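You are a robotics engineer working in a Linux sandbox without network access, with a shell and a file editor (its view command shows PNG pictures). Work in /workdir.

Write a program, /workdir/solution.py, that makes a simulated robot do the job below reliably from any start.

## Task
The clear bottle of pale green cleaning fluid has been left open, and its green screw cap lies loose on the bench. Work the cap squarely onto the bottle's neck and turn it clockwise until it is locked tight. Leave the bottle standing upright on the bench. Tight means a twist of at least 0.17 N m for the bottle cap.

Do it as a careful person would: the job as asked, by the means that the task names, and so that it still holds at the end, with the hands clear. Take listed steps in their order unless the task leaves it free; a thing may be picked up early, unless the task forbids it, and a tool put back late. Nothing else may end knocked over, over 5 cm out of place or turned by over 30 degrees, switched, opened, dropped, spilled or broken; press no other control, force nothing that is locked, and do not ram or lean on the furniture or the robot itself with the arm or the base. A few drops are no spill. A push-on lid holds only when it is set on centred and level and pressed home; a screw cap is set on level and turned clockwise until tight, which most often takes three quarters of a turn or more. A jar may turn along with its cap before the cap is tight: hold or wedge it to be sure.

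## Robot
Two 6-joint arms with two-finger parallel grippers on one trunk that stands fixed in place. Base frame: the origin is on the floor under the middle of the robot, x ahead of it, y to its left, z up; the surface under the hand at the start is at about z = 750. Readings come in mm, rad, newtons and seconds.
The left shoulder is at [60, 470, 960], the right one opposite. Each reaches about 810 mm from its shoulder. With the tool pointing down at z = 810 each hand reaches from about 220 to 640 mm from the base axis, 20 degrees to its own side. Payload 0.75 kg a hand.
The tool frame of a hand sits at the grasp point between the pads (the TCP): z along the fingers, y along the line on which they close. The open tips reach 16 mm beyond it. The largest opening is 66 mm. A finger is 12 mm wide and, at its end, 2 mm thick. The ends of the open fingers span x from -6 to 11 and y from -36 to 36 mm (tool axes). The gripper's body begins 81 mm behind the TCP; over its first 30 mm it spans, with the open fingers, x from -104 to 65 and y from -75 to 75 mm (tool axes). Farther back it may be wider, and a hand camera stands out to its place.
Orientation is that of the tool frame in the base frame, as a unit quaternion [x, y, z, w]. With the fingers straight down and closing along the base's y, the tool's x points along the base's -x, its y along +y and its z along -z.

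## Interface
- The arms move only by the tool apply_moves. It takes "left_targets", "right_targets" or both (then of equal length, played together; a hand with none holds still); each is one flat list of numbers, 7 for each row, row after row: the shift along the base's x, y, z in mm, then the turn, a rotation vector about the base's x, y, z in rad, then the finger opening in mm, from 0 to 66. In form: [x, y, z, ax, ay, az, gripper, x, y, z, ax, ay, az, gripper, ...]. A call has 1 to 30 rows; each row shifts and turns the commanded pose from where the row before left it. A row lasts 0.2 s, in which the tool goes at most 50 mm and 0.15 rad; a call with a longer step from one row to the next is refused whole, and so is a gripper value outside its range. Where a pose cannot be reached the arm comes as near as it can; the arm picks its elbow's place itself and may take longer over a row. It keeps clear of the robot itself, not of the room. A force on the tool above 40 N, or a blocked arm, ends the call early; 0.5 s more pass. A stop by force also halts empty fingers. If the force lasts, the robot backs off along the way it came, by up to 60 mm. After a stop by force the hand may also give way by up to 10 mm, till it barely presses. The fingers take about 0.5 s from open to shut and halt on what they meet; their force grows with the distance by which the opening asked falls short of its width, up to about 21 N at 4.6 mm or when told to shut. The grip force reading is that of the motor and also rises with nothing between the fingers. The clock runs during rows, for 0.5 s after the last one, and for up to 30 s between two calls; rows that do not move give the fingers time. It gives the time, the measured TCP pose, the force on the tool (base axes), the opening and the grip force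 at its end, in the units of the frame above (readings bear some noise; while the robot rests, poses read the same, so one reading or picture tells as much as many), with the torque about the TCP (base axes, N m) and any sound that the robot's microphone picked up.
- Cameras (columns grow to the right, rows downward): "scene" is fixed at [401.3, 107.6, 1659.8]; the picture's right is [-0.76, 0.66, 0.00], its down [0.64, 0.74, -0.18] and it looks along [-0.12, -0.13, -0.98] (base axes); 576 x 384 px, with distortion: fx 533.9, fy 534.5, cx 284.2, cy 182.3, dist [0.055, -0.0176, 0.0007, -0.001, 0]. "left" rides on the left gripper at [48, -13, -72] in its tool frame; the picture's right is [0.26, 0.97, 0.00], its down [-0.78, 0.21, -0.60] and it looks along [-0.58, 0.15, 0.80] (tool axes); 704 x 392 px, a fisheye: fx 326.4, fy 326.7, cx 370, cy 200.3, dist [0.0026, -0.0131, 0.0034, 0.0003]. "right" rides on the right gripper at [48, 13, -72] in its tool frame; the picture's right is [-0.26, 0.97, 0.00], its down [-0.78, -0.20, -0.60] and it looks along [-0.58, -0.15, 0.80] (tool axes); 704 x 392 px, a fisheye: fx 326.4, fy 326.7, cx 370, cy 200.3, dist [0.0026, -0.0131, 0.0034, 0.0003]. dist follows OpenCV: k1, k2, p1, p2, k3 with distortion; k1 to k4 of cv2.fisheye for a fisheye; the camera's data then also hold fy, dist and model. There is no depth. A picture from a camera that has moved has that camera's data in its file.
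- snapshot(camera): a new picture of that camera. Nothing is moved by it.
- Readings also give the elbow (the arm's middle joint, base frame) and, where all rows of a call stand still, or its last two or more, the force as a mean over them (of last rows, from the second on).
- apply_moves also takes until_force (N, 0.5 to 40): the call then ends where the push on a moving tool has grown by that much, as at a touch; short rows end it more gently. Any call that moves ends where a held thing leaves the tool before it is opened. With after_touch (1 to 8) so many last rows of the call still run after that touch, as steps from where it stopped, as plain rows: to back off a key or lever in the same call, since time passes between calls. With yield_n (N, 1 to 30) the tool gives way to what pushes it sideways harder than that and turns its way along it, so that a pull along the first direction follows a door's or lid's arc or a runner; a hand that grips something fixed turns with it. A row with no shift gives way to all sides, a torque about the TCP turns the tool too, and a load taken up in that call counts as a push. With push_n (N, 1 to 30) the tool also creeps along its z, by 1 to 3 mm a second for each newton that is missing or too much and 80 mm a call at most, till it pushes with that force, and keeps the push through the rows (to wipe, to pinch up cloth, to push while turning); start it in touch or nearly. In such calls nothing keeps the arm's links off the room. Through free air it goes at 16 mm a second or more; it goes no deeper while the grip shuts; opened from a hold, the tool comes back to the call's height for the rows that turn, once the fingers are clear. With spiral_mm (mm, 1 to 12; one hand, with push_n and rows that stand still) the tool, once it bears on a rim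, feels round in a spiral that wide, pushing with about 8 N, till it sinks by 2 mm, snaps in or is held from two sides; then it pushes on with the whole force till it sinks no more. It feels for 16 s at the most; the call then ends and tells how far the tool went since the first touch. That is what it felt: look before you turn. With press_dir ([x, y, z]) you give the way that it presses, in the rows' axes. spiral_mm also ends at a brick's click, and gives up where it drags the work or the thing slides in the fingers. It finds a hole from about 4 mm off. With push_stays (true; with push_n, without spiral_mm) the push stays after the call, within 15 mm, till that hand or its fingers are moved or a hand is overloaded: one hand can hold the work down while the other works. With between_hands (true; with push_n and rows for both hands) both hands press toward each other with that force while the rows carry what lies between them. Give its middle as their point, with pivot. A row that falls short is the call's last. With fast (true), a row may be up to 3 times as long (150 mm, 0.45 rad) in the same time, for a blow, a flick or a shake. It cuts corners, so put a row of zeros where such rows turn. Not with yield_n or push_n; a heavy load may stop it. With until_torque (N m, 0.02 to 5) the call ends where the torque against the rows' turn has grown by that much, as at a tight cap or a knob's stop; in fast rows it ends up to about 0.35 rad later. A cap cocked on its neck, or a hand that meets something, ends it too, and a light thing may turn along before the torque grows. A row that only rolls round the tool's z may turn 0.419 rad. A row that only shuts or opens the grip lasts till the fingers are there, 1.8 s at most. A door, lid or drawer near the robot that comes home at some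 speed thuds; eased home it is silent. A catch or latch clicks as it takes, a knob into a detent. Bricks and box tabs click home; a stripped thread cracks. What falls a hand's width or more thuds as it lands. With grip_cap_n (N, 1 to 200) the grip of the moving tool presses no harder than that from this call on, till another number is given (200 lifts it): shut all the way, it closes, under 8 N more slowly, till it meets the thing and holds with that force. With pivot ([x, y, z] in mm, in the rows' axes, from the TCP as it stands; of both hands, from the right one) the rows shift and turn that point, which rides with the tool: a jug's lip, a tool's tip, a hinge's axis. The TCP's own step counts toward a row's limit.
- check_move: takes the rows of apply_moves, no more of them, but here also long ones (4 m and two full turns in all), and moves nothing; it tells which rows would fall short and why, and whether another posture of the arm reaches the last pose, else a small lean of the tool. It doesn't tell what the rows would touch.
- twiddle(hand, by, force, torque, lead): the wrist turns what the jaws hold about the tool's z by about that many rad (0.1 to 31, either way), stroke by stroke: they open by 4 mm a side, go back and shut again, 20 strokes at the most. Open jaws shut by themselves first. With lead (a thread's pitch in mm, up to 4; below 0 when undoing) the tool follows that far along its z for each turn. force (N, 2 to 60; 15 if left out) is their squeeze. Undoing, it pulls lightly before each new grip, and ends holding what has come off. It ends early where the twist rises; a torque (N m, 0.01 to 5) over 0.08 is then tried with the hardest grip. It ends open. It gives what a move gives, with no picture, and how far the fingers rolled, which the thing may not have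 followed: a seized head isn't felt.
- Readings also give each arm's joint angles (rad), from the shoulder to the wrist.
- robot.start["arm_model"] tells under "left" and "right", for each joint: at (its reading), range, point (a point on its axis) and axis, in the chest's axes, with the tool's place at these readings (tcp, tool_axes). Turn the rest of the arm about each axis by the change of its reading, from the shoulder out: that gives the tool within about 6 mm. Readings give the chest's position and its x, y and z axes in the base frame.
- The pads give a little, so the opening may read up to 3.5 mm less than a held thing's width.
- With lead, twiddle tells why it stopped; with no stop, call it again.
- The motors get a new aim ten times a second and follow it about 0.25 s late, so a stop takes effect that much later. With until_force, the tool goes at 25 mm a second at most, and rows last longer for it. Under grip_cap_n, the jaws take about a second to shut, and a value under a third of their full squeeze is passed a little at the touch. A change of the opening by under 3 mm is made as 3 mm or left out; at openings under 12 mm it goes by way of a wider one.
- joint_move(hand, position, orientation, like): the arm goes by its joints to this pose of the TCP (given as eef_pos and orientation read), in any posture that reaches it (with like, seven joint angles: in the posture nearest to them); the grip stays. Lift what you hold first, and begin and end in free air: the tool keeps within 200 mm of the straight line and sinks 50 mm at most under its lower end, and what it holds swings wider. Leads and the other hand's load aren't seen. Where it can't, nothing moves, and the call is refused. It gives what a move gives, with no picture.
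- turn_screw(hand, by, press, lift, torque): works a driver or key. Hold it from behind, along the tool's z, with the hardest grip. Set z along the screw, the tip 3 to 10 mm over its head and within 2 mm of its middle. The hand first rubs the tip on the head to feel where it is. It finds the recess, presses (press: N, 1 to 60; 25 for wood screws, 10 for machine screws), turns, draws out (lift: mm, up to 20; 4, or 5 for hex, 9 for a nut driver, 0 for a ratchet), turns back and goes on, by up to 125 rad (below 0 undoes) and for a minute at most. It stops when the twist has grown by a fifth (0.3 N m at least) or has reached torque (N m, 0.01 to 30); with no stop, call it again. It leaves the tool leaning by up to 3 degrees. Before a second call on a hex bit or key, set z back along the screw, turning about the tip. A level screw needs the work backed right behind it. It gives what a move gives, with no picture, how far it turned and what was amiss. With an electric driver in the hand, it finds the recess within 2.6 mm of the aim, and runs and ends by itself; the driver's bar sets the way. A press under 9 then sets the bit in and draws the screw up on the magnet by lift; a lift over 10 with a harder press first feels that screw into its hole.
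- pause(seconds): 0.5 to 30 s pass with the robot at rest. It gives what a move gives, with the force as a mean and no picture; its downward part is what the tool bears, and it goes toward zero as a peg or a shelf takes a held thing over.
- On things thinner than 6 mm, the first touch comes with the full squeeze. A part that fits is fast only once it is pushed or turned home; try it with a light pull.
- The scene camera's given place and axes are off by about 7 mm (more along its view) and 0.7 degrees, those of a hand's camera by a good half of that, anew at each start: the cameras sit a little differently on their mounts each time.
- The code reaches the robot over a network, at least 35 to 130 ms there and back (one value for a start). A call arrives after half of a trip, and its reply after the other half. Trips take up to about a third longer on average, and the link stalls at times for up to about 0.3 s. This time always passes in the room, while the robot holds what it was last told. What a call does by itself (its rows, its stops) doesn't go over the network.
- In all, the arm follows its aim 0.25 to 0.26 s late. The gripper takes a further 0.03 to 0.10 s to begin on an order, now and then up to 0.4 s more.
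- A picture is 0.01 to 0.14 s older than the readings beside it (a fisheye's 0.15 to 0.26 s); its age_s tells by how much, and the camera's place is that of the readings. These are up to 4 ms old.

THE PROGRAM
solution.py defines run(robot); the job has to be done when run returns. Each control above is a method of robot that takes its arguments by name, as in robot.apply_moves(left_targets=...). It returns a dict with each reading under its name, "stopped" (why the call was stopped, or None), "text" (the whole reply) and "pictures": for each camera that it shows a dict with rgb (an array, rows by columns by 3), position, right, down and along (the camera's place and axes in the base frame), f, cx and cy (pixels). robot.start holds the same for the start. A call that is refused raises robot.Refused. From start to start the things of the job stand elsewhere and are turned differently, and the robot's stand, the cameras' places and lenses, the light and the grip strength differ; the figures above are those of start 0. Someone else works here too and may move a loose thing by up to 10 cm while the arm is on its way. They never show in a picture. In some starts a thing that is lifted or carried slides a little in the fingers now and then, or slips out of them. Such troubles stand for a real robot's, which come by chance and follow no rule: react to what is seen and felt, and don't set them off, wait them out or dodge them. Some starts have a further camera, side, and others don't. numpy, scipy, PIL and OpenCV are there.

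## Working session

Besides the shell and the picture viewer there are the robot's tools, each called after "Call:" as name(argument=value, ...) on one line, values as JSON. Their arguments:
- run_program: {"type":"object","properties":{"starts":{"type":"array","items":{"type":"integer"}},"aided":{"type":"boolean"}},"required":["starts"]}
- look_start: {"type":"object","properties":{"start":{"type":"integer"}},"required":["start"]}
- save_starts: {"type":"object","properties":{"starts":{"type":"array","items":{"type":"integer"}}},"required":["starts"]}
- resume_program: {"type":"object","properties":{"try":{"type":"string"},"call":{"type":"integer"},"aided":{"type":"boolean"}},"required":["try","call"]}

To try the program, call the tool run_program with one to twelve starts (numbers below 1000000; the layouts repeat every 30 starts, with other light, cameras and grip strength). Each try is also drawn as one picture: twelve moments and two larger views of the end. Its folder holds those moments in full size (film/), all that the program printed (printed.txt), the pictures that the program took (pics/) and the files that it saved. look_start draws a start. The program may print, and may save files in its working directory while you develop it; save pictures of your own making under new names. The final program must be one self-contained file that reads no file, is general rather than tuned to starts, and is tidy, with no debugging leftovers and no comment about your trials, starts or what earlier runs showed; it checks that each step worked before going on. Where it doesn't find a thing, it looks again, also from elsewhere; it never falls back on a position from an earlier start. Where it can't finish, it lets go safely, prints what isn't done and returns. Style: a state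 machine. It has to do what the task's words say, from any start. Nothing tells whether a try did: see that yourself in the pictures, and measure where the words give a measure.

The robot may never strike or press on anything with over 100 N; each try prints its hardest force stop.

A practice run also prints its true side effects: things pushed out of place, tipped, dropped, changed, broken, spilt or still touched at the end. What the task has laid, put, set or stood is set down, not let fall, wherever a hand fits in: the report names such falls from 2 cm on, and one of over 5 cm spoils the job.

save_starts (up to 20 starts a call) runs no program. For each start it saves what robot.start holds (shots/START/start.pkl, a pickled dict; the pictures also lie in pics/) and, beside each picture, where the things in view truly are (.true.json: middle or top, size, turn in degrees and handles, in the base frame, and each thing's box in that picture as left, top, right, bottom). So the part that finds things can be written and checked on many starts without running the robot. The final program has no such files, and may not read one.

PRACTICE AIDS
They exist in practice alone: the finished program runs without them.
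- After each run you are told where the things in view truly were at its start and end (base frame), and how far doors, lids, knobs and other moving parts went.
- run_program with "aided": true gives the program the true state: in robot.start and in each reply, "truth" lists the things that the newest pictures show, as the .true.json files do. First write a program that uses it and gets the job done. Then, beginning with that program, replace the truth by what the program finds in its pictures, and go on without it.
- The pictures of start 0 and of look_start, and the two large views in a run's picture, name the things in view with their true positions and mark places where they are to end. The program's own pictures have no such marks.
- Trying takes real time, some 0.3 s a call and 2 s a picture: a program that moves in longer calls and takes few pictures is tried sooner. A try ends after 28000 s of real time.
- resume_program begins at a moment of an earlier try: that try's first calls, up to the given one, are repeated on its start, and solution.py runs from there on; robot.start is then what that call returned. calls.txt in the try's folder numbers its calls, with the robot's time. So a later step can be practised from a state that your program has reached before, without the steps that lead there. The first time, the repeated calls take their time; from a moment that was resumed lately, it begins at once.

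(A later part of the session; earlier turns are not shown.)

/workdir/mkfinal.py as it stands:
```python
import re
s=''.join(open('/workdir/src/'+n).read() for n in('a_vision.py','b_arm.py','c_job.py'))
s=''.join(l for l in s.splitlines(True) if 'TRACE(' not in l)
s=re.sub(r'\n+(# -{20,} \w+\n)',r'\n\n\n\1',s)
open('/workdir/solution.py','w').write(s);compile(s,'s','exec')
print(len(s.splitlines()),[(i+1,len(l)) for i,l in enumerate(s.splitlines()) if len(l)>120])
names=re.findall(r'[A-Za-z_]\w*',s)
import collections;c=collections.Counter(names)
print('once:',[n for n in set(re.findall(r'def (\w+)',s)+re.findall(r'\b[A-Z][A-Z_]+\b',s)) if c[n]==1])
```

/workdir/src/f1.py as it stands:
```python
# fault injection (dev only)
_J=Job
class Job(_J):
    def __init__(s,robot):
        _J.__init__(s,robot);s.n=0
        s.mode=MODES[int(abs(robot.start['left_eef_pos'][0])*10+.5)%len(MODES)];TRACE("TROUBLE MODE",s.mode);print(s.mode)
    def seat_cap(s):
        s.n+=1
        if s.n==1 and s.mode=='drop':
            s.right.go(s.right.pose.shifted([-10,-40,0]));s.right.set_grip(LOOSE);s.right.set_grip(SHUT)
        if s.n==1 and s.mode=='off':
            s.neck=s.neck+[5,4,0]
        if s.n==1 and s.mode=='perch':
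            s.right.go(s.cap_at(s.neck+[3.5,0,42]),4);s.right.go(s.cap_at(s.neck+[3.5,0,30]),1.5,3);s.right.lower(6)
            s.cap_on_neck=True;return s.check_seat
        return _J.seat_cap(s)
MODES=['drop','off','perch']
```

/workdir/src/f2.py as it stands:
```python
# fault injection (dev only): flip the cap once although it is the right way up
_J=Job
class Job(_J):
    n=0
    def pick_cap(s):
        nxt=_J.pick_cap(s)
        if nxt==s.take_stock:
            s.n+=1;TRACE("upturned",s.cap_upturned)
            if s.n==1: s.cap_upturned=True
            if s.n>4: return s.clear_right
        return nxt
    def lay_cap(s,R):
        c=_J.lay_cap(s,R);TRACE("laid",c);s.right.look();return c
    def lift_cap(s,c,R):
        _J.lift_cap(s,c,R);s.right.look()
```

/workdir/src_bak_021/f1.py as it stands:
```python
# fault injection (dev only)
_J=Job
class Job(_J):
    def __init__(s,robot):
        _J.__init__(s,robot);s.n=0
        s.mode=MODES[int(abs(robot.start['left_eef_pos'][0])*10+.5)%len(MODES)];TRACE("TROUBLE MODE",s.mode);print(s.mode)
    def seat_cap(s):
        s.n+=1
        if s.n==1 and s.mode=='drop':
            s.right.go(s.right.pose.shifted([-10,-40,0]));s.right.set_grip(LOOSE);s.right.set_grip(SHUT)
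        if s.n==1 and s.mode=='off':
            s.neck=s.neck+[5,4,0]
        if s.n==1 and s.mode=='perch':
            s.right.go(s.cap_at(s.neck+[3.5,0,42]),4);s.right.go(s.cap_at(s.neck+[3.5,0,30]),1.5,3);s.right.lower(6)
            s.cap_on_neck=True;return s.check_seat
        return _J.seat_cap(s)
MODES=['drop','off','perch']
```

```bash
cd /workdir && ls && cat mk.sh && cat f1.py && cat f2.py && wc -l src/*.py && cat mkfinal.py
```

```text
__pycache__
base.py
camerr.py
crop.py
e1.py
ed.py
fit.py
geo.py
lag.py
lag2.py
lag3.py
lag4.py
lib.py
mk.sh
mkfinal.py
mont.py
o.sh
pics
runs
sfm.py
shots
solution.py
src
src_bak_021
st.py
start0
summ.py
t1.py
t2.py
t3.py
t4.py
t5.py
t6.py
t7.py
t8.py
tips.py
tips2.py
tr.py
view.py
zz.py
cd /workdir/src; cat a_vision.py b_arm.py $@ z_debug.py > ../solution.py; python3 -m py_compile ../solution.pycat: f1.py: No such file or directory
```

```bash
cd /workdir && cat src/c_job.py
```

```text
# --------------------------------------------------------------------- job

# Viewpoints of each hand: place, then azimuth, pitch and roll in degrees.
TOURS = {
    "right": [((330, -200, 990), 0, 88, 40), ((400, -130, 1000), 20, 60, 80), ((330, -260, 1020), -20, 62, -20),
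              ((420, -220, 985), 15, 75, 10), ((310, -130, 1040), -20, 50, 45), ((390, -150, 985), 0, 85, 75),
              ((320, -220, 985), 0, 88, 5)],
    "left": [((340, 140, 1000), 0, 88, -55), ((390, 60, 1000), -20, 62, -80), ((300, 170, 1040), 20, 65, -5),
             ((400, 130, 990), 0, 82, -10), ((310, 60, 1030), 15, 48, -40), ((400, 90, 1050), -15, 40, -25),
             ((300, 200, 1010), 0, 85, -10)]}
WORK_SPOT = np.array([375.0, -70.0, BENCH_Z])       # where both hands reach well
WAITING_SPOT = WORK_SPOT + [25, -170, 40]           # for the right hand, while the bottle is brought
CLEAR_Z = BENCH_Z + BOTTLE_HEIGHT + 72
GRIP_LEVEL = 76.0
PERCHED_CAP, SEATED_CAP = 26.0, 16.5       # the cap's centre above the ring
THREAD_LEAD = 3.5 / (2 * np.pi)
LEAST_TURN = 200 * DEG      # a cap that binds sooner is cocked
MOST_TURN = 720 * DEG
STROKE = 2.7                # how far the wrist rolls to either side
TIGHT_TORQUE = 0.17
FINGER_CORNER = np.array([10.0, 0.0, 16.0])
HAND_BODY = lattice(np.linspace(-116, 65, 10), np.linspace(-75, 75, 9), [-81])
MOST_STEPS, MOST_TROUBLES = 120, 10


def level_distance(a, b):
    return norm((a - b)[..., :2])


class Job:
    """A state machine: each state does one step, checks it and returns the next state."""

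    def __init__(self, robot):
        self.robot = robot
        readings = dict(robot.start)
        self.left, self.right = Arm(robot, "left", readings), Arm(robot, "right", readings)
        self.ring = None            # the standing bottle's ring, as the left hand sees it
        self.neck = None            # the same, as the right hand sees it
        self.ring_in_hand = None
        self.cap_in_hand = None
        self.cap_upturned = False
        self.bottle_goal = None     # where the bottle's foot is to be carried
        self.cap_on_neck = False
        self.turned = 0.0
        self.torques = []
        self.tight = False
        self.standing = False

    # ------------------------------------------------------------- helpers

    def scene(self):
        """The fixed camera's view, less the held bottle's green neck, which would pass for the cap in it."""
        view = View(self.robot.snapshot(camera="scene")["pictures"]["scene"])
        if self.left.holds(2 * BOTTLE_RADIUS):
            pixels = np.indices(view.green.shape[::-1]).T
            view.green[norm(pixels - view.project(self.bottle.p)) < BOTTLE_RADIUS * view.scale(self.bottle.p)] = 0
        return view

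    @staticmethod
    def viewpoints(arm):
        return [arm.facing(np.array(place, float), pitch * DEG, roll * DEG, azimuth * DEG)
                for place, azimuth, pitch, roll in TOURS[arm.side]]

    def locate(self, arm, part, name):
        """Look for a part on the bench: from here, and then from one viewpoint after another."""
        for viewpoint in self.viewpoints(arm):
            for look in (arm.look, self.scene):
                centre = find_on_bench(look(), part)
                if centre is not None:
                    return centre
            arm.move(viewpoint)
        raise Trouble(f"the {name} is not to be seen")

    @property
    def bottle(self):
        """The held bottle's pose, with its origin in the ring."""
        return self.left.pose @ self.ring_in_hand

    @property
    def way_back(self):
        """The level direction in which the left hand draws off the bottle."""
        return -unit(self.left.pose.R[:, 2] * [1, 1, 0])

    def side_grip(self, ring, back=0.0):
        """The left hand's pose so far back from gripping the bottle.

        Near the shoulder it is steeper, and near the shoulder or the trunk it comes more from the left."""
        reach = level_distance(ring, self.left.shoulder)
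        pitch = np.interp(reach, [400, 450], [33, 17]) * DEG
        azimuth = min(self.left.azimuth(ring) + np.interp(reach, [320, 400], [-35, 0]) * DEG,
                      np.interp(ring[0], [230, 450], [-102, -16]) * DEG)
        grip = Pose(ring - (RING.level - GRIP_LEVEL) * Z, attitude(azimuth, pitch))
        return grip.shifted(-back * unit(grip.R[:, 2] * [1, 1, 0]))

    @staticmethod
    def overhead(grip):
        """The pose from which the left hand comes down beside the bottle."""
        return Pose(at_height(grip.p, CLEAR_Z), attitude(np.arctan2(grip.R[1, 2], grip.R[0, 2]), 17 * DEG))

    @staticmethod
    def cap_grip(cap, R):
        """The right hand's pose round a cap on the bench, with the fingers' lowest corner just clear of that."""
        return Pose(at_height(cap - R @ [1.0, 0, 7.0], cap[2] - CAP.level + 1.5 - R[2] @ FINGER_CORNER), R)

    def cap_attitude(self, cap):
        """The most upright attitude in which the right hand gets at the cap; None if the bottle is in the way."""
        right, bottle = self.right, self.bottle.p
        leans = (90, 0), (90, 40), (90, -40), (90, 80), (90, -80), (78, 0), (66, 0), (56, 0), (46, 0)
        grips = [self.cap_grip(cap, right.facing(cap, pitch * DEG, roll * DEG).R) for pitch, roll in leans]
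        grips = [grip for grip in grips if right.at_ease(grip)] or grips[-1:]
        if right.solve(grips[-1]) is None:
            raise Trouble("the cap is out of reach")
        for grip in grips:
            body = grip.at(HAND_BODY)
            if (level_distance(bottle, right.shoulder) > level_distance(cap, right.shoulder)
                    and level_distance(body, bottle).min() > BOTTLE_RADIUS + 30
                    and level_distance(body, bottle + 140 * self.way_back).min() > 120):
                TRACE("attitude", 90 - angle(grip.R[:, 2], -Z) / DEG + .1, right.solve(grip)[5] / DEG)
                return grip.R
        return None

    def see_cap_again(self, cap, within):
        seen = find_on_bench(self.right.look(), CAP)
        if seen is None or level_distance(seen, cap) > within:
            raise Trouble("the cap is not where it was")
        return seen

    def lift_cap(self, cap, R):
        right = self.right
        right.go(self.cap_grip(cap, R), 1.5, 5)
        right.set_grip(SHUT)
        self.cap_in_hand = Sighting(right.pose.inverse().at(cap) * [1, 0, 1], right.pose.R[2], 1.0)
        right.go(right.pose.shifted(20 * Z), 6, 6)
        if not right.holds(2 * CAP.radius):
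            raise Trouble("the cap is not in the hand")

    def lay_cap(self, R):
        """Lay the held cap on the bench with the hand in this attitude; tell where it lies."""
        right = self.right
        right.go(Pose(WAITING_SPOT, R), 3)
        right.lower(40)
        level = right.pose.at(self.cap_in_hand.centre)[2]
        right.move(right.pose.shifted(7 * Z), 6)        # only takes the strain off the soft joints
        cap = at_height(right.pose.at(self.cap_in_hand.centre), level)
        right.set_grip(OPEN)
        right.move(right.pose.shifted(12 * Z), 6)
        return cap

    def see_held_cap(self, view):
        """The cap's centre and axis in the right tool's frame."""
        hand, cap = self.right.pose, self.cap_in_hand
        axis = hand.R @ cap.axis
        seen = self.right.holds(2 * CAP.radius) and find_near(
            view, CAP, hand.at(cap.centre), axis, hand.R.T * [[5], [1], [5]], [0.15 * np.cross(hand.R[:, 1], axis)])
        if not seen:
            raise Trouble("the cap is not in the hand")
        TRACE("in hand", hand.inverse().at(seen.centre), seen.axis @ hand.R / DEG)
        return Sighting(hand.inverse().at(seen.centre), seen.axis @ hand.R, seen.share)

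    def cap_at(self, centre):
        """The right hand's pose that holds the cap level with its centre here."""
        R = self.right.facing(centre).R
        R = align(R @ self.cap_in_hand.axis, Z) @ R
        return Pose(centre - R @ self.cap_in_hand.centre, R)

    @property
    def cap_level(self):
        """How high the held cap is above the ring."""
        TRACE("OFFSET", self.right.pose.at(self.cap_in_hand.centre) - self.neck)
        return (self.right.pose.at(self.cap_in_hand.centre) - self.neck)[2]

    def sees_cap_on_neck(self, gap):
        """Whether the right camera shows the cap square on the upright neck, about so many mm from screwed down."""
        centre = self.neck + (CAPPED.level - RING.level + gap) * Z
        seen = find_near(self.right.look(), CAPPED, centre, Z, np.diag([7, 7, 4]))
        TRACE("seat", seen and seen.centre - centre)
        return seen is not None and seen.share > 0.65 and abs(seen.centre[2] - centre[2]) < 4

    def hover_over_neck(self, roll):
        right = self.right
        right.set_grip(LOOSE)
        right.rise(self.neck[2] + SEATED_CAP + 35, 6)
        right.go(right.facing(self.neck + (SEATED_CAP + 32) * Z, roll=right.joints[5]), 6)
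        right.wind(roll)

    def grip_seated_cap(self):
        right = self.right
        grip = right.facing(self.neck + (SEATED_CAP + 7) * Z, roll=right.joints[5])
        right.go(grip.shifted(20 * Z), 2, 6)
        right.go(grip, 1.0, 4)
        right.set_grip(SHUT)
        if not right.holds(2 * CAP.radius):
            raise Trouble("the fingers do not find the cap on the neck")

    def turn_cap(self, by, press=0.0):
        """Turn the held cap clockwise along its thread; give the torque that this takes."""
        right = self.right
        hand, roll = right.pose, right.joints[5]
        right.move(Pose(hand.p - Z * (by * THREAD_LEAD + press), align(hand.R[:, 2], -Z) @ hand.R).rolled(by))
        self.turned += right.joints[5] - roll
        return right.read("moment")[2]

    def twist(self, count):
        """The mean of the last torques, less the wrist's own friction, which the first ones show."""
        return sum(self.torques[-count:]) / count - np.clip(np.mean(self.torques[:10]), 0.03, 0.1)

    @property
    def feels_tight(self):
        """Whether the twist is well over what is asked; the fewer readings tell so, the more it has to be."""
        return any(self.twist(count) > TIGHT_TORQUE + margin for count, margin in ((1, 0.22), (6, 0.11), (12, 0.03)))

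    def lower_bottle(self):
        self.left.lower(self.bottle.p[2] - self.ring[2] + 10)
        self.ring = at_height(self.bottle.p, self.ring[2])

    def release_bottle(self):
        self.left.set_grip(OPEN)
        self.left.move(self.left.pose.shifted(65 * self.way_back), 5)

    def free_right_hand(self):
        """Leave the cap on the neck, or else lay it on the bench, and draw the hand back."""
        right = self.right
        if right.holds(2 * CAP.radius) and not self.cap_on_neck:
            right.move(right.pose.shifted(40 * Z), 6)
            right.go(right.facing(at_height(WAITING_SPOT, right.pose.p[2])), 12)
            self.lay_cap(right.pose.R)
        right.set_grip(LOOSE)
        right.move(right.pose.shifted(45 * Z), 6)
        right.wind(0.0)
        right.go(self.viewpoints(right)[-1], 12)

    # -------------------------------------------------------------- states

    def calibrate(self):
        """Let each hand look round, to learn where its camera and fingers truly are."""
        for arm in (self.right, self.left):
            shots = []
            for shift in (0, 25):
                for viewpoint in self.viewpoints(arm):
                    arm.move(viewpoint.shifted(shift * (X + Z)), 25)
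                    shots.append((arm.joints, arm.snapshot()))
                if arm.calibrate(shots):
                    break
            else:
                raise Trouble(f"the {arm.side} hand's pictures do not fit together")
        return self.find_bottle

    def find_bottle(self):
        """Find the bottle by the green ring on its neck, and bring the left hand round to its side."""
        left = self.left
        above = left.facing(self.locate(left, RING, "open bottle"), 75 * DEG)
        left.go(Pose(above.at([25, 0, -100]), above.R))
        ring = find_on_bench(left.look(), RING)
        if ring is None or norm(ring - above.p) > 45:
            raise Trouble("the bottle is not where it was")
        left.swing(self.overhead(self.side_grip(ring, 70)))
        self.ring, again = ring, find_on_bench(self.scene(), RING)
        if again is not None and norm(again - ring) > 45:
            raise Trouble("the bottle is not where it was")
        return self.grip_bottle

    def grip_bottle(self):
        left = self.left
        left.go(self.side_grip(self.ring, 65), 3, 12)
        seen = find_near(left.look(), RING, self.ring, Z, np.diag([8, 8, 2]))
        if seen is None:
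            raise Trouble("the bottle is not where it was")
        self.ring = seen.centre
        for back, within in ((36, 1.5), (18, 2.0), (2, 2.5)):
            left.go(self.side_grip(self.ring, back), within, 5)
        left.set_grip(SHUT)
        if not left.holds(2 * BOTTLE_RADIUS):
            raise Trouble("the bottle is not in the hand")
        self.ring_in_hand = left.pose.inverse() @ Pose(self.ring, np.eye(3))
        return self.take_stock

    def take_stock(self):
        """Choose the next step from what the hands hold."""
        if not self.left.holds(2 * BOTTLE_RADIUS):
            return self.withdraw_left
        if self.cap_on_neck:
            return self.check_seat
        if not self.right.holds(2 * CAP.radius):
            return self.pick_cap
        if self.cap_upturned:
            return self.flip_cap
        if level_distance(self.bottle.p, WORK_SPOT) > 20:
            self.bottle_goal = WORK_SPOT + 12 * Z
            return self.carry_bottle
        return self.find_neck

    def pick_cap(self):
        right = self.right
        cap = self.locate(right, CAP, "cap")
        R = self.cap_attitude(cap)
        if R is None:
            lift = 12 if self.bottle.p[1] > cap[1] else CAP.height + 8
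            self.bottle_goal = np.array([WORK_SPOT[0] + 35, cap[1] + 210, BENCH_Z + lift])
            return self.carry_bottle
        right.set_grip(OPEN)
        for offset, within in (((40, 0, -140), 8), ((0, 0, -55), 3), ((0, 0, -24), 1.2)):
            right.go(self.cap_grip(cap, R).shifted(R @ offset), within, 20 if within > 2 else 8)
            cap = self.see_cap_again(cap, 4 * within + 8)
        self.lift_cap(cap, R)
        view = right.look()
        held = self.cap_in_hand = self.see_held_cap(view)
        self.cap_upturned = shows_hollow(view, right.pose.at(held.centre), right.pose.R @ held.axis)
        right.go(right.facing(WAITING_SPOT), 12)
        return self.take_stock

    def flip_cap(self):
        """Tip a cap that has landed upside down onto its side, and from there onto its rim."""
        right = self.right
        if level_distance(self.bottle.p, WAITING_SPOT) < 230:
            self.bottle_goal = WORK_SPOT + [35, 100, 12]
            return self.carry_bottle
        upright = right.facing(WAITING_SPOT, roll=-np.pi / 2).R
        before, after = upright @ turn(Y * -44 * DEG), upright @ turn(Y * 38 * DEG)
        self.lay_cap(upright)
        right.rise(WAITING_SPOT[2], 8)
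        cap = self.see_cap_again(right.pose.p, 20)
        for _ in range(2):
            right.go(self.cap_grip(cap + 15 * Z, before), 3, 8)
            self.lift_cap(cap, before)
            cap = self.lay_cap(after)
        return self.withdraw_right

    def carry_bottle(self):
        """Carry the open bottle upright just above the bench, and stop if it slides in the fingers."""
        left, lift = self.left, (self.bottle_goal[2] - BENCH_Z) * Z
        stripe = bottle_stripe(left.look(), self.bottle)
        start = self.bottle.shifted(lift)
        fingers = self.side_grip(self.bottle_goal).R[:, 2] * [1, 1, 0]
        way = start.step_to(Pose(at_height(self.bottle_goal, start.p[2]), align(-self.way_back, fingers) @ start.R))
        left.go(left.pose.shifted(lift), 5, 4)
        for share in np.linspace(0, 1, int(norm(way[:3]) / 35) + 2)[1:]:
            slid = slid_by(stripe, bottle_stripe(left.look(), self.bottle))
            TRACE("slid", slid)
            if slid > 3 or not left.holds(2 * BOTTLE_RADIUS):
                break
            left.move(start.stepped(share * way) @ self.ring_in_hand.inverse(), 8)
        return self.stand_bottle

    def stand_bottle(self):
        """Set the bottle down and let it stand by itself before it is gripped anew."""
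        self.lower_bottle()
        self.release_bottle()
        return self.grip_bottle

    def find_neck(self):
        """Measure the held cap, and the neck from two sides, with the same camera."""
        right, neck, views = self.right, self.bottle.p, []
        right.rise(neck[2] + 70)
        for number, offset in enumerate(([-5, -48, 0], [-5, 48, 0], [-5, -40, 0], [-35, 0, -20])):
            over = self.cap_at(neck + 52 * Z)
            right.go(over.shifted(right.facing(neck).R @ offset - 50 * over.R[:, 2] * [1, 1, 0]), 6)
            view = right.look()
            if number == 0:
                self.cap_in_hand = self.see_held_cap(view)
            seen = find_near(view, RING, neck, Z, np.diag([6, 6, 4] if views else [20, 20, 5]))
            neck = seen.centre if seen else neck
            if seen and seen.share > 0.6:
                views.append(view)
            if len(views) == 2:
                self.neck = fit_part(views, RING, neck, Z, np.diag([9, 9, 4])).centre
                TRACE("neck", self.neck, "from left's", self.neck - self.bottle.p)
                return self.seat_cap
        raise Trouble("the neck is not to be seen")

    def seat_cap(self):
        """Set the cap level on the neck, and feel for the opening if it bears on the rim."""
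        right = self.right
        right.go(self.cap_at(self.neck + (PERCHED_CAP + 16) * Z), 4, 10)
        seen = self.see_held_cap(right.look())
        if norm(seen.centre - self.cap_in_hand.centre) > 3.5 or angle(seen.axis, self.cap_in_hand.axis) > 9 * DEG:
            raise Trouble("the cap slides in the fingers")
        right.go(self.cap_at(self.neck + (PERCHED_CAP + 5) * Z), 1.0, 3)
        right.lower(self.cap_level - SEATED_CAP - 1)
        if self.cap_level > SEATED_CAP + 3:
            right.apply([STILL] * 10, push_n=6, spiral_mm=4, press_dir=[0, 0, -1])
        if self.cap_level > SEATED_CAP + 4.5:
            raise Trouble("the cap does not go onto the neck")
        self.cap_on_neck, self.turned, self.torques = True, 0.0, []
        return self.check_seat

    def check_seat(self):
        """Let go of the cap so that it settles squarely, and see that it has."""
        self.hover_over_neck(-STROKE)
        if self.sees_cap_on_neck(1.5 if self.torques else 3.5):
            return self.screw_cap
        bare = find_near(self.right.look(), RING, self.neck, Z, np.diag([3, 3, 2]))
        if bare and bare.share > 0.7:
            self.cap_on_neck = False
            raise Trouble("the cap has fallen off the neck")
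        raise Trouble("the cap does not sit squarely", self.turn_back)

    def turn_back(self):
        """Turn a cocked cap anticlockwise, out of the thread, so that it can drop into place."""
        self.hover_over_neck(STROKE)
        self.grip_seated_cap()
        while self.turned > -2 and self.right.joints[5] > 0.2 - STROKE:
            self.turn_cap(-0.29)
        self.turned, self.torques = 0.0, []
        self.hover_over_neck(-STROKE)
        return self.screw_cap

    def screw_cap(self):
        """Turn the cap for one stroke of the wrist, or till it is tight."""
        right = self.right
        self.grip_seated_cap()
        level = right.pose.p[2]
        self.torques.append(self.turn_cap(0.15, press=4))
        while not self.feels_tight and right.joints[5] < STROKE:
            risen = max(right.pose.p[2] - level, 0)
            self.torques.append(self.turn_cap(0.07 if self.twist(1) > 0.09 else 0.25, press=risen))
        TRACE("torques", np.array(self.torques), "turned", self.turned / DEG, "grip", self.right.read("grasp_force"))
        if not self.feels_tight:
            if self.turned > MOST_TURN:
                raise Trouble("the cap does not get tight")
            return self.check_seat
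        if self.turned < LEAST_TURN:
            raise Trouble("the cap binds too soon", self.turn_back)
        self.tight = True
        return self.let_go

    def let_go(self):
        """Take both hands off, and see that the bottle stands by itself with its cap on."""
        self.right.set_grip(LOOSE)
        self.right.rise(self.neck[2] + 60, 8)
        self.release_bottle()
        for height in (60, 90):
            self.right.rise(self.neck[2] + height)
            self.standing = self.standing or self.sees_cap_on_neck(0.0)
        return self.clear_right

    def withdraw_left(self):
        """Take the left hand off the bottle and back to where it overlooks the bench."""
        left = self.left
        if left.pose.p[2] < CLEAR_Z - 50:
            if level_distance(left.pose.p, self.ring) < 55:
                self.release_bottle()
            left.go(self.overhead(left.pose))
        left.swing(self.viewpoints(left)[-1])
        return self.find_bottle

    def withdraw_right(self):
        if not self.cap_on_neck:
            self.free_right_hand()
        return self.take_stock

    def clear_right(self):
        self.free_right_hand()
        return self.clear_left

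    def clear_left(self):
        if self.left.grip == SHUT:
            self.lower_bottle()
            self.release_bottle()
        self.left.move(self.left.pose.shifted(50 * self.way_back + 20 * Z))
        return None

    def run(self):
        remedies = {self.calibrate: self.calibrate, self.find_bottle: self.withdraw_left,
                    self.grip_bottle: self.withdraw_left, self.withdraw_left: self.withdraw_left,
                    self.carry_bottle: self.stand_bottle, self.stand_bottle: self.withdraw_left,
                    self.let_go: self.clear_right}
        endings = {self.clear_right: self.clear_left, self.clear_left: None}
        state, steps, troubles = self.calibrate, 0, 0
        while state:
            steps += 1
            if (steps > MOST_STEPS or troubles > MOST_TROUBLES) and state not in endings:
                state = self.clear_right
            TRACE("=====", state.__name__)
            try:
                state = state()
            except Trouble as trouble:
                TRACE("TROUBLE", trouble)
                print(f"{state.__name__}: {trouble}")
                troubles += 1
                state = trouble.remedy or {**remedies, **endings}.get(state, self.withdraw_right)

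    def report(self):
        if not self.cap_on_neck:
            return "Not done: the cap is not on the bottle."
        if not self.tight:
            return "Not done: the cap is on the bottle's neck, but not tight."
        if not self.standing:
            return "Not confirmed: the cap was turned tight, but the bottle was not seen standing afterwards."
        return f"Done: the cap is tight after {self.turned / DEG:.0f} degrees, at {self.twist(2):.2f} N m."


def run(robot):
    job = Job(robot)
    job.run()
    print(job.report())
```

```bash
cd /workdir && ls src && cat src/f1.py && cat src/f2.py && wc -l src/*.py && cat mkfinal.py && cat o.sh
```

```text
a_vision.py
b_arm.py
c_job.py
e2.py
e3.py
e4.py
e5.py
e6.py
e7.py
e8.py
f1.py
f2.py
old_a_vision.py
old_b_arm.py
old_c_job.py
s10.py
z_debug.py
# fault injection (dev only)
_J=Job
class Job(_J):
    def __init__(s,robot):
        _J.__init__(s,robot);s.n=0
        s.mode=MODES[int(abs(robot.start['left_eef_pos'][0])*10+.5)%len(MODES)];TRACE("TROUBLE MODE",s.mode);print(s.mode)
    def seat_cap(s):
        s.n+=1
        if s.n==1 and s.mode=='drop':
            s.right.go(s.right.pose.shifted([-10,-40,0]));s.right.set_grip(LOOSE);s.right.set_grip(SHUT)
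        if s.n==1 and s.mode=='off':
            s.neck=s.neck+[5,4,0]
        if s.n==1 and s.mode=='perch':
            s.right.go(s.cap_at(s.neck+[3.5,0,42]),4);s.right.go(s.cap_at(s.neck+[3.5,0,30]),1.5,3);s.right.lower(6)
            s.cap_on_neck=True;return s.check_seat
        return _J.seat_cap(s)
MODES=['drop','off','perch']
# fault injection (dev only): flip the cap once although it is the right way up
_J=Job
class Job(_J):
    n=0
    def pick_cap(s):
        nxt=_J.pick_cap(s)
        if nxt==s.take_stock:
            s.n+=1;TRACE("upturned",s.cap_upturned)
            if s.n==1: s.cap_upturned=True
            if s.n>4: return s.clear_right
        return nxt
    def lay_cap(s,R):
        c=_J.lay_cap(s,R);TRACE("laid",c);s.right.look();return c
    def lift_cap(s,c,R):
        _J.lift_cap(s,c,R);s.right.look()
  285 src/a_vision.py
  274 src/b_arm.py
  496 src/c_job.py
   41 src/e2.py
   24 src/e3.py
   12 src/e4.py
    9 src/e5.py
   17 src/e6.py
   17 src/e7.py
   16 src/e8.py
   17 src/f1.py
   15 src/f2.py
  275 src/old_a_vision.py
  206 src/old_b_arm.py
  257 src/old_c_job.py
    8 src/s10.py
   37 src/z_debug.py
 2006 total
import re
s=''.join(open('/workdir/src/'+n).read() for n in('a_vision.py','b_arm.py','c_job.py'))
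s=''.join(l for l in s.splitlines(True) if 'TRACE(' not in l)
s=re.sub(r'\n+(# -{20,} \w+\n)',r'\n\n\n\1',s)
open('/workdir/solution.py','w').write(s);compile(s,'s','exec')
print(len(s.splitlines()),[(i+1,len(l)) for i,l in enumerate(s.splitlines()) if len(l)>120])
names=re.findall(r'[A-Za-z_]\w*',s)
import collections;c=collections.Counter(names)
print('once:',[n for n in set(re.findall(r'def (\w+)',s)+re.findall(r'\b[A-Z][A-Z_]+\b',s)) if c[n]==1])
# compact log: o.sh run [from-state]
sed -n "/===== ${2:-calibrate}/,\$p" /workdir/runs/$1/out.txt | grep -v -E "^#[0-9]+ (apply|check|joint)|^fingers|^  File|^    [a-z~]" | sed "s/('bottle', /B(/; s/('le cap', /C(/; s/\.0,/,/g; s/\.0]/]/g; s/  */ /g" | cut -c1-200
```

```bash
cd /workdir && cat src/b_arm.py
```

```text
# -------------------------------------------------------------------- arms

class Trouble(Exception):
    """A step did not work out; remedy is the state to go on with, where it takes a particular one."""

    def __init__(self, what, remedy=None):
        super().__init__(what)
        self.remedy = remedy


class Arm:
    """One arm, moved and read in true poses: its readings corrected by a calibration."""

    JOINTS = [0, 1, 3, 4, 5, 6]
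    # How far friction keeps each moving joint behind its command (the shoulder at a reach of 500 mm).
    LAG = np.array([2, 21, 8, 2, 3, 2]) * 1e-3
    # Likely size of the errors: six joint zeros, then the camera mount's turn and shift.
    SPREAD = np.array([0.7 * DEG] * 3 + [3 * DEG] * 3 + [0.35 * DEG] * 3 + [3.5] * 3)
    # Straight parts of an open finger's outline, in tool axes: from, to, and the way out of the finger.
    FINGER_EDGES = np.array([[(1, 33, 15.8), (5, 33, 15.8), (0, -0.8, 0.6)],
                             [(8.3, 38, 12), (13.8, 38, -4), (1, 0, 0)]])

    def __init__(self, robot, side, readings):
        self.robot, self.side, self.readings = robot, side, readings
        model = robot.start["arm_model"][side]
        chest = Pose(np.array(readings["chest position"]), np.array(readings["chest axes"]).T)
        self.zero = np.array(model["at"])[self.JOINTS]
        self.limits = np.array(model["range"])[self.JOINTS].T
        self.points = chest.at(model["point"])[self.JOINTS]
        self.axes = unit(np.array(model["axis"])[self.JOINTS]) @ chest.R.T
        self.tool = chest @ Pose(np.array(model["tcp"]), turn(rotvec(np.array(model["tool_axes"]).T)))
        self.shoulder = self.points[1]
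        self.errors = np.zeros(12)
        self.grip = OPEN

    def read(self, name):
        return np.array(self.readings[f"{self.side}_{name}"], float)

    @property
    def joints(self):
        """The joint readings, refined by the finer reading of the tool's pose."""
        q = self.read("joint angles")[self.JOINTS]
        pose, jacobian = self.forward(q)
        return q + self.joint_step(jacobian, pose.step_to(self.read_pose))

    @property
    def read_pose(self):
        return Pose(self.read("eef_pos"), Rotation.from_quat(self.read("orientation")).as_matrix())

    @property
    def pose(self):
        return self.forward(self.joints + self.errors[:6])[0]

    @property
    def bears(self):
        """Whether the hand is pushed up by more than the joints' friction explains."""
        return self.read("wrist_force")[2] > 15

    def azimuth(self, point):
        return np.arctan2(point[1] - self.shoulder[1], point[0] - self.shoulder[0])

    def facing(self, point, pitch=np.pi / 2, roll=0.0, slant=0.0):
        """The pose at a point with the fingers pointing away from the shoulder, pitch below the horizontal."""
        return Pose(point, attitude(self.azimuth(point) + slant, pitch, roll))

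    def forward(self, q):
        """The tool's pose and the Jacobian at joint angles q."""
        chain, axes, points = Pose(np.zeros(3), np.eye(3)), [], []
        for axis, point, R in zip(self.axes, self.points, turn(self.axes * (q - self.zero)[:, None])):
            axes.append(chain.R @ axis)
            points.append(chain.at(point))
            chain = chain @ Pose(point - R @ point, R)
        pose = chain @ self.tool
        return pose, np.hstack([np.cross(axes, pose.p - points), axes]).T

    @staticmethod
    def joint_step(jacobian, step):
        weighted = jacobian.T * LEVERS ** 2
        return np.linalg.solve(weighted @ jacobian + 25 * np.eye(6), weighted @ step)

    def solve_from(self, q, goal):
        """Joint readings near q that put the tool truly at goal; None if there are none."""
        for _ in range(40):
            pose, jacobian = self.forward(q + self.errors[:6])
            miss = pose.step_to(goal)
            if norm(miss * LEVERS) < 0.02:
                break
            step = self.joint_step(jacobian, miss)
            q = np.clip(q + step * min(1, 0.5 / np.abs(step).max()), *self.limits)
        return q if norm(miss * LEVERS) < 2 else None

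    def solve(self, goal):
        """The posture for goal in which forearm and wrist are least rolled; None if it is out of reach."""
        found = [self.solve_from(np.array([self.zero[0], 0.3, 1.4, 0.0, bend, 0.0]), goal) for bend in (1, -1)]
        return min((q for q in found if q is not None), key=lambda q: abs(q[3]) + abs(q[5]), default=None)

    def at_ease(self, goal):
        """Whether goal is reached with neither the elbow nor the wrist stretched straight."""
        q = self.solve(goal)
        return q is not None and q[2] > 0.8 and abs(q[4]) > 0.25

    def call(self, control, **arguments):
        try:
            reply = getattr(self.robot, control)(**arguments)
        except self.robot.Refused as refusal:
            raise Trouble(str(refusal)) from refusal
        self.readings.update(reply)
        return reply

    def apply(self, steps, **options):
        rows = [float(value) for step in steps for value in (*step, self.grip)]
        return self.call("apply_moves", **{f"{self.side}_targets": rows}, **options)

    def play(self, steps):
        for first in range(0, len(steps), 30):
            stopped = self.apply(steps[first:first + 30])["stopped"]
            if stopped:
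                raise Trouble(stopped)

    def move(self, goal, pace=20.0, boost=1.0):
        """Move straight towards goal, pace mm a row.

        Each joint's command runs ahead by what friction takes; at the end it comes back, lest the joint creep on."""
        start, q = self.pose, self.joints
        sweep = self.azimuth(goal.p) - self.azimuth(start.p)
        step = start.step_to(Pose(goal.p, turn(-Z * sweep) @ goal.R))
        count = int(max(norm(step[:3]) / pace, (norm(step[3:]) + abs(sweep)) / 0.1)) + 1
        lag = boost * self.LAG * [1, norm((start.at(-100 * Z) - self.shoulder)[:2]) / 500, 1, 1, 1, 1]
        lead, aims = np.zeros(6), [q]
        for share in np.arange(1, count + 1) / count:
            p, R = start.stepped(step * share)
            ahead = self.solve_from(q, Pose(p, turn(Z * (self.azimuth(p) - self.azimuth(start.p))) @ R))
            if ahead is None:
                raise Trouble(f"the {self.side} hand cannot reach {np.round(goal.p)}")
            q, lead = ahead, np.clip(lead + 15 * (ahead - q), -lag, lag)
            aims.append(q + lead)
        poses = [self.forward(aim)[0] for aim in aims + [q + lead, q, q]]
        self.play([a.step_to(b) for a, b in zip(poses, poses[1:])])
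        TRACE("      miss", -self.pose.step_to(goal) * [1, 1, 1, 1 / DEG, 1 / DEG, 1 / DEG], "of", step[:3])

    def lower(self, depth):
        """Lower the hand by depth, or till it bears lightly on something."""
        goal, strain = self.pose.shifted(-depth * Z), 0.0
        while self.pose.p[2] > goal.p[2] + 1 and strain < 9 and not self.bears:
            aim = Pose(at_height(goal.p, max(self.pose.p[2] - 5, goal.p[2] - 1)), goal.R)
            self.move(aim, 2.6)
            strain += self.pose.p[2] - aim.p[2]

    def go(self, goal, within=8.0, pace=20.0):
        """Move to goal, and make up for the soft joints till the tool is within so many mm."""
        strain, miss, boost = np.zeros(3), np.zeros(6), 1.0
        leeway = np.array([within, within, max(within, 2.0)])
        for _ in range(8):
            self.move(goal, pace, boost)
            earlier, miss = miss, self.pose.step_to(goal)
            boost *= 0.7 if miss[:3] @ earlier[:3] < 0 else 1
            strain += miss[:3]
            arrived = norm(miss[:3] / leeway) < 1 and norm(miss[3:]) < (0.5 + 0.5 * within) * DEG
            if arrived or self.bears or norm(strain) > 28:
                break
        if norm(miss[:3]) > within + 4:
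            raise Trouble(f"the {self.side} hand does not get to {np.round(goal.p)}")

    def rise(self, z, pace=20.0):
        """Go straight up to height z, if the tool is lower."""
        if self.pose.p[2] < z - 8:
            self.go(Pose(at_height(self.pose.p, z), self.pose.R), 8, pace)

    def wind(self, roll):
        """Roll the wrist to this joint angle."""
        for _ in range(3):
            if abs(roll - self.joints[5]) > 0.2:
                self.move(self.pose.rolled(np.clip(roll - self.joints[5], -2.9, 2.9)))

    def swing(self, goal):
        """Go to goal by the joints, for large changes of the wrist's posture."""
        q = self.solve(goal)
        if q is None:
            raise Trouble(f"the {self.side} hand cannot reach {np.round(goal.p)}")
        aim = self.forward(q)[0]
        self.call("joint_move", hand=self.side, position=aim.p.tolist(),
                  orientation=Rotation.from_matrix(aim.R).as_quat().tolist(), like=np.insert(q, 2, 0).tolist())

        self.grip = opening
        self.play([STILL] * 4)

    def holds(self, width):
        return self.grip == SHUT and abs(self.read("width") - width) < 4

    def camera_fix(self, q, errors):
        """What takes the hand camera's given pose to its true one."""
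        mount = Pose(errors[9:], turn(errors[6:9]))
        return self.forward(q + errors[:6])[0] @ mount @ self.forward(q)[0].inverse()

    def snapshot(self):
        self.call("pause", seconds=0.5)
        return View(self.robot.snapshot(camera=self.side)["pictures"][self.side])

    def look(self):
        view = self.snapshot()
        view.pose = self.camera_fix(self.joints, self.errors) @ view.pose
        return view

    def calibrate(self, shots):
        """Find the errors from (joints, view) pairs: sight lines to the same detail of the room
        have to meet, and the fingers have to show where they are."""
        first, second, rays_a, rays_b = match_details([view for _, view in shots])
        if len(first) < 150:
            return False
        joints, lens = shots[0]
        mount = self.forward(joints)[0].inverse() @ lens.pose
        starts, ends, ways = np.concatenate([self.FINGER_EDGES, self.FINGER_EDGES * (1, -1, 1)]).swapaxes(0, 1)
        marks = np.linspace(starts, ends, 3)
        light = np.percentile([view.light for _, view in shots], 80, axis=0)

        def shown_at(x, points):
            errors = x * self.SPREAD
            return lens.project((lens.pose @ (Pose(errors[9:], turn(errors[6:9])) @ mount).inverse()).at(points))

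        def ray_misses(x):
            p, R = map(np.array, zip(*(self.camera_fix(q, x * self.SPREAD) @ view.pose for q, view in shots)))
            a, b = np.einsum("nij,nj->ni", R[first], rays_a), np.einsum("nij,nj->ni", R[second], rays_b)
            base = unit(p[second] - p[first])
            across_a, across_b = np.cross(base, a), np.cross(base, b)
            return lens.focal[0] * (across_a * b).sum(1) / np.hypot(norm(across_a), norm(across_b))

        def misses(x, scale, edges, normal):
            rays = ray_misses(x) / scale
            fingers = np.nan_to_num(((shown_at(x, marks) - edges) * normal).sum(2)).ravel()
            return np.concatenate([tamed(rays), 3 * np.arcsinh(fingers / 3), x])

        x = np.zeros(12)
        normal = unit((shown_at(x, ends) - shown_at(x, starts))[:, ::-1] * [1, -1])
        normal *= np.sign(((shown_at(x, starts + ways) - shown_at(x, starts)) * normal).sum(1))[:, None]
        for scale, reach in ((6.0, 0), (2.0, 0), (0.7, 20), (0.7, 7)):
            steps = np.linspace(-reach, reach, 41)
            lines = shown_at(x, marks)[:, :, None] + steps[:, None] * normal[:, None]
            offsets = edge_offsets(View.sample(light, lines).reshape(-1, len(steps)), steps, 30)
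            edges = shown_at(x, marks) + offsets.reshape(3, -1, 1) * normal
            fit = least_squares(misses, x, args=(scale, edges, normal), max_nfev=30)
            x = fit.x
            if reach: TRACE("fingers", offsets)
        doubt = np.sqrt(np.diag(np.linalg.inv(fit.jac.T @ fit.jac))) * self.SPREAD
        self.errors = x * self.SPREAD
        TRACE("cal", self.side, self.errors[:9] / DEG, self.errors[9:], "doubt", doubt[:6] / DEG, len(first), np.median(np.abs(ray_misses(x))))
        return np.median(np.abs(ray_misses(x))) < 0.8 and doubt[3:6].max() < 0.8 * DEG


def match_details(views):
    """Details seen in two views each: the views' numbers and the sight lines in camera axes."""
    brightest = np.max([view.light for view in views], axis=0)
    room = cv2.erode((brightest > 110).astype(np.uint8), np.ones((13, 13)))
    sift = cv2.SIFT_create(1200, contrastThreshold=0.02, enable_precise_upscale=True)
    details = {}
    for i, view in enumerate(views):
        points, marks = sift.detectAndCompute(cv2.cvtColor(view.rgb, cv2.COLOR_RGB2GRAY), room)
        if len(points) > 20:
            details[i] = view.bearings([point.pt for point in points]), unit(np.sqrt(marks))
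    matches = [(np.zeros(0, int), np.zeros(0, int), np.zeros((0, 3)), np.zeros((0, 3)))]
    for i, j in combinations(details, 2):
        gaps = np.sqrt(np.maximum(2 - 2 * details[i][1] @ details[j][1].T, 0))
        nearest, two = gaps.argmin(1), np.partition(gaps, 1, axis=1)
        clear = (two[:, 0] < 0.8 * two[:, 1]) & (gaps.argmin(0)[nearest] == np.arange(len(gaps)))
        a, b = details[i][0][clear], details[j][0][nearest[clear]]
        if len(a) < 20:
            continue
        _, fits = cv2.findEssentialMat(a[:, :2] / a[:, 2:], b[:, :2] / b[:, 2:], np.eye(3), cv2.RANSAC, 0.999, 0.005)
        if fits is not None and fits.sum() >= 18:
            keep = np.flatnonzero(fits)
            matches.append((np.full(len(keep), i), np.full(len(keep), j), a[keep], b[keep]))
    return [np.concatenate(column) for column in zip(*matches)]
```

```bash
cd /workdir && sh mk.sh c_job.py f2.py && echo ok
```

```text
ok
```

Call:
run_program(starts=[10,0], aided=true)

```text
start 10: the program ran to its end; ended at 558 s after 353 calls; force stops 0; side effects: none; picture: runs/027_start10/film.png
truly, at the start (base frame, mm): cleaning fluid bottle middle [435.0, 100.0, 839.0], turned -113.0 degrees; bottle cap middle [420.0, -100.0, 758.0], turned -90.0 degrees; fan rotor middle [547.0, 360.0, 1156.0], turned to -0.2 degrees (shut 0.0, open 360.0); tilting fan head middle [547.0, 389.0, 1157.0], turned to -0.0 degrees (shut 0.0, open 30.0); speaker module middle [642.0, -127.0, 789.0], turned -88.0 degrees; opened phone middle [692.0, -106.0, 789.0], turned -88.0 degrees; table fan middle [551.0, 424.0, 935.0], turned -90.0 degrees
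truly, at the end (base frame, mm): cleaning fluid bottle middle [378.0, -71.0, 839.0], turned -131.0 degrees; bottle cap middle [378.0, -71.0, 923.0], turned -3.0 degrees; speaker module middle [649.0, 156.0, 800.0], turned -85.0 degrees; speaker module middle [642.0, -127.0, 789.0], turned -88.0 degrees; speaker module middle [662.0, 151.0, 793.0], turned -81.0 degrees; opened phone middle [692.0, -106.0, 789.0], turned -88.0 degrees; opened phone middle [697.0, 180.0, 800.0], turned -85.0 degrees; logic board middle [707.0, 173.0, 799.0], turned -85.0 degrees; logic board middle [702.0, -114.0, 788.0], turned -88.0 degrees; opened phone middle [709.0, 178.0, 793.0], turned -81.0 degrees; mobile phone middle [710.0, 174.0, 786.0], turned -88.0 degrees; tweezer arm middle [709.0, -236.0, 792.0], turned to 3.2 degrees (shut 0.0, open 3.0); curved tweezers middle [719.0, -239.0, 787.0], turned -5.0 degrees
truly, parts that move: fan rotor turns from 0 (shut) to 360 (open) degrees: -0.2 at the start, -0.2 to -0.2 on the way, -0.2 at the end; tilting fan head turns from 0 (shut) to 30 (open) degrees: -0 at the start, -0 to -0 on the way, -0 at the end; tweezer arm turns from 0 (shut) to 3 (open) degrees: 3.2 at the start, 3.2 to 3.2 on the way, 3.2 at the end; fan dial turns from 0 (shut) to 120 (open) degrees: 0 at the start, 0 to 0 on the way, 0 at the end; lamp switch turns from -12 (shut) to 12 (open) degrees: 12 at the start, 12 to 12 on the way, 12 at the end; left folding leg turns from 0 (shut) to 102 (open) degrees: 0.1 at the start, 0.1 to 0.1 on the way, 0.1 at the end; right folding leg turns from 0 (shut) to 102 (open) degrees: 0.1 at the start, 0.1 to 0.1 on the way, 0.1 at the end
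Done: the cap is tight after 273 degrees, at 0.46 N m.

start 0: the program ran to its end; ended at 543 s after 349 calls; force stops 0; side effects: none; picture: runs/027_start0/film.png
truly, at the start (base frame, mm): cleaning fluid bottle middle [468.0, 93.0, 839.0], turned -59.0 degrees; bottle cap middle [420.0, -50.0, 758.0], turned -90.0 degrees; fan rotor middle [547.0, 410.0, 1156.0], turned to -0.2 degrees (shut 0.0, open 360.0); tilting fan head middle [547.0, 439.0, 1157.0], turned to -0.0 degrees (shut 0.0, open 30.0); speaker module middle [642.0, -77.0, 789.0], turned -88.0 degrees; opened phone middle [692.0, -56.0, 789.0], turned -88.0 degrees; logic board middle [702.0, -64.0, 788.0], turned -88.0 degrees
truly, at the end (base frame, mm): cleaning fluid bottle middle [375.0, -74.0, 839.0], turned -76.0 degrees; bottle cap middle [375.0, -74.0, 923.0], turned 52.0 degrees; speaker module middle [642.0, -77.0, 789.0], turned -88.0 degrees; speaker module middle [649.0, 206.0, 800.0], turned -85.0 degrees; opened phone middle [692.0, -56.0, 789.0], turned -88.0 degrees; logic board middle [702.0, -64.0, 788.0], turned -88.0 degrees; opened phone middle [697.0, 230.0, 800.0], turned -85.0 degrees; logic board middle [707.0, 223.0, 799.0], turned -85.0 degrees; tweezer arm middle [709.0, -186.0, 792.0], turned to 3.2 degrees (shut 0.0, open 3.0); curved tweezers middle [719.0, -189.0, 787.0], turned -5.0 degrees; opened phone middle [709.0, 228.0, 793.0], turned -81.0 degrees; mobile phone middle [710.0, 224.0, 786.0], turned -88.0 degrees
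truly, parts that move: fan rotor turns from 0 (shut) to 360 (open) degrees: -0.2 at the start, -0.2 to -0.2 on the way, -0.2 at the end; tilting fan head turns from 0 (shut) to 30 (open) degrees: -0 at the start, -0 to -0 on the way, -0 at the end; tweezer arm turns from 0 (shut) to 3 (open) degrees: 3.2 at the start, 3.2 to 3.2 on the way, 3.2 at the end; fan dial turns from 0 (shut) to 120 (open) degrees: 0 at the start, 0 to 0 on the way, 0 at the end; cross screwdriver swivel turns from 0 (shut) to 360 (open) degrees: -1.6 at the start, -1.6 to -1.6 on the way, -1.6 at the end; lamp switch turns from -12 (shut) to 12 (open) degrees: 12 at the start, 12 to 12 on the way, 12 at the end; left folding leg turns from 0 (shut) to 102 (open) degrees: 0.1 at the start, 0.1 to 0.1 on the way, 0.1 at the end; right folding leg turns from 0 (shut) to 102 (open) degrees: 0.1 at the start, 0.1 to 0.1 on the way, 0.1 at the end
Done: the cap is tight after 279 degrees, at 0.33 N m.
```

```bash
cd /workdir && for r in 027_start10 027_start0; do grep -E "=====|TROUBLE|upturned|laid" runs/$r/out.txt | cut -c1-90 | tr '\n' ';' | sed 's/=====//g'; echo; echo; done; sh mk.sh c_job.py f1.py
```

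```text
 calibrate; find_bottle; grip_bottle; take_stock; pick_cap;upturned False; take_stock; flip_cap;laid [ 402.85 -239.03  757.3 ];laid [ 408.81 -248.58  765.91];laid [ 405.64 -249.3   760.87]; withdraw_right; take_stock; pick_cap;upturned True; take_stock; flip_cap;laid [ 401.91 -242.13  755.23];laid [ 408.06 -248.22  765.95];laid [ 407.94 -248.4   760.75]; withdraw_right; take_stock; pick_cap;upturned False; take_stock; carry_bottle; stand_bottle; grip_bottle; take_stock; find_neck; seat_cap; check_seat; screw_cap; let_go; clear_right; clear_left;

 calibrate; find_bottle; grip_bottle; take_stock; pick_cap;upturned False; take_stock; flip_cap;laid [ 404.34 -238.04  759.36];laid [ 408.4  -248.28  767.52];laid [ 406.96 -248.8   760.28]; withdraw_right; take_stock; pick_cap;upturned True; take_stock; flip_cap;laid [ 400.64 -238.95  759.33];laid [ 408.91 -250.84  767.78];laid [ 406.65 -248.99  760.76]; withdraw_right; take_stock; pick_cap;upturned False; take_stock; carry_bottle; stand_bottle; grip_bottle; take_stock; find_neck; seat_cap; check_seat; screw_cap; let_go; clear_right; clear_left;
```

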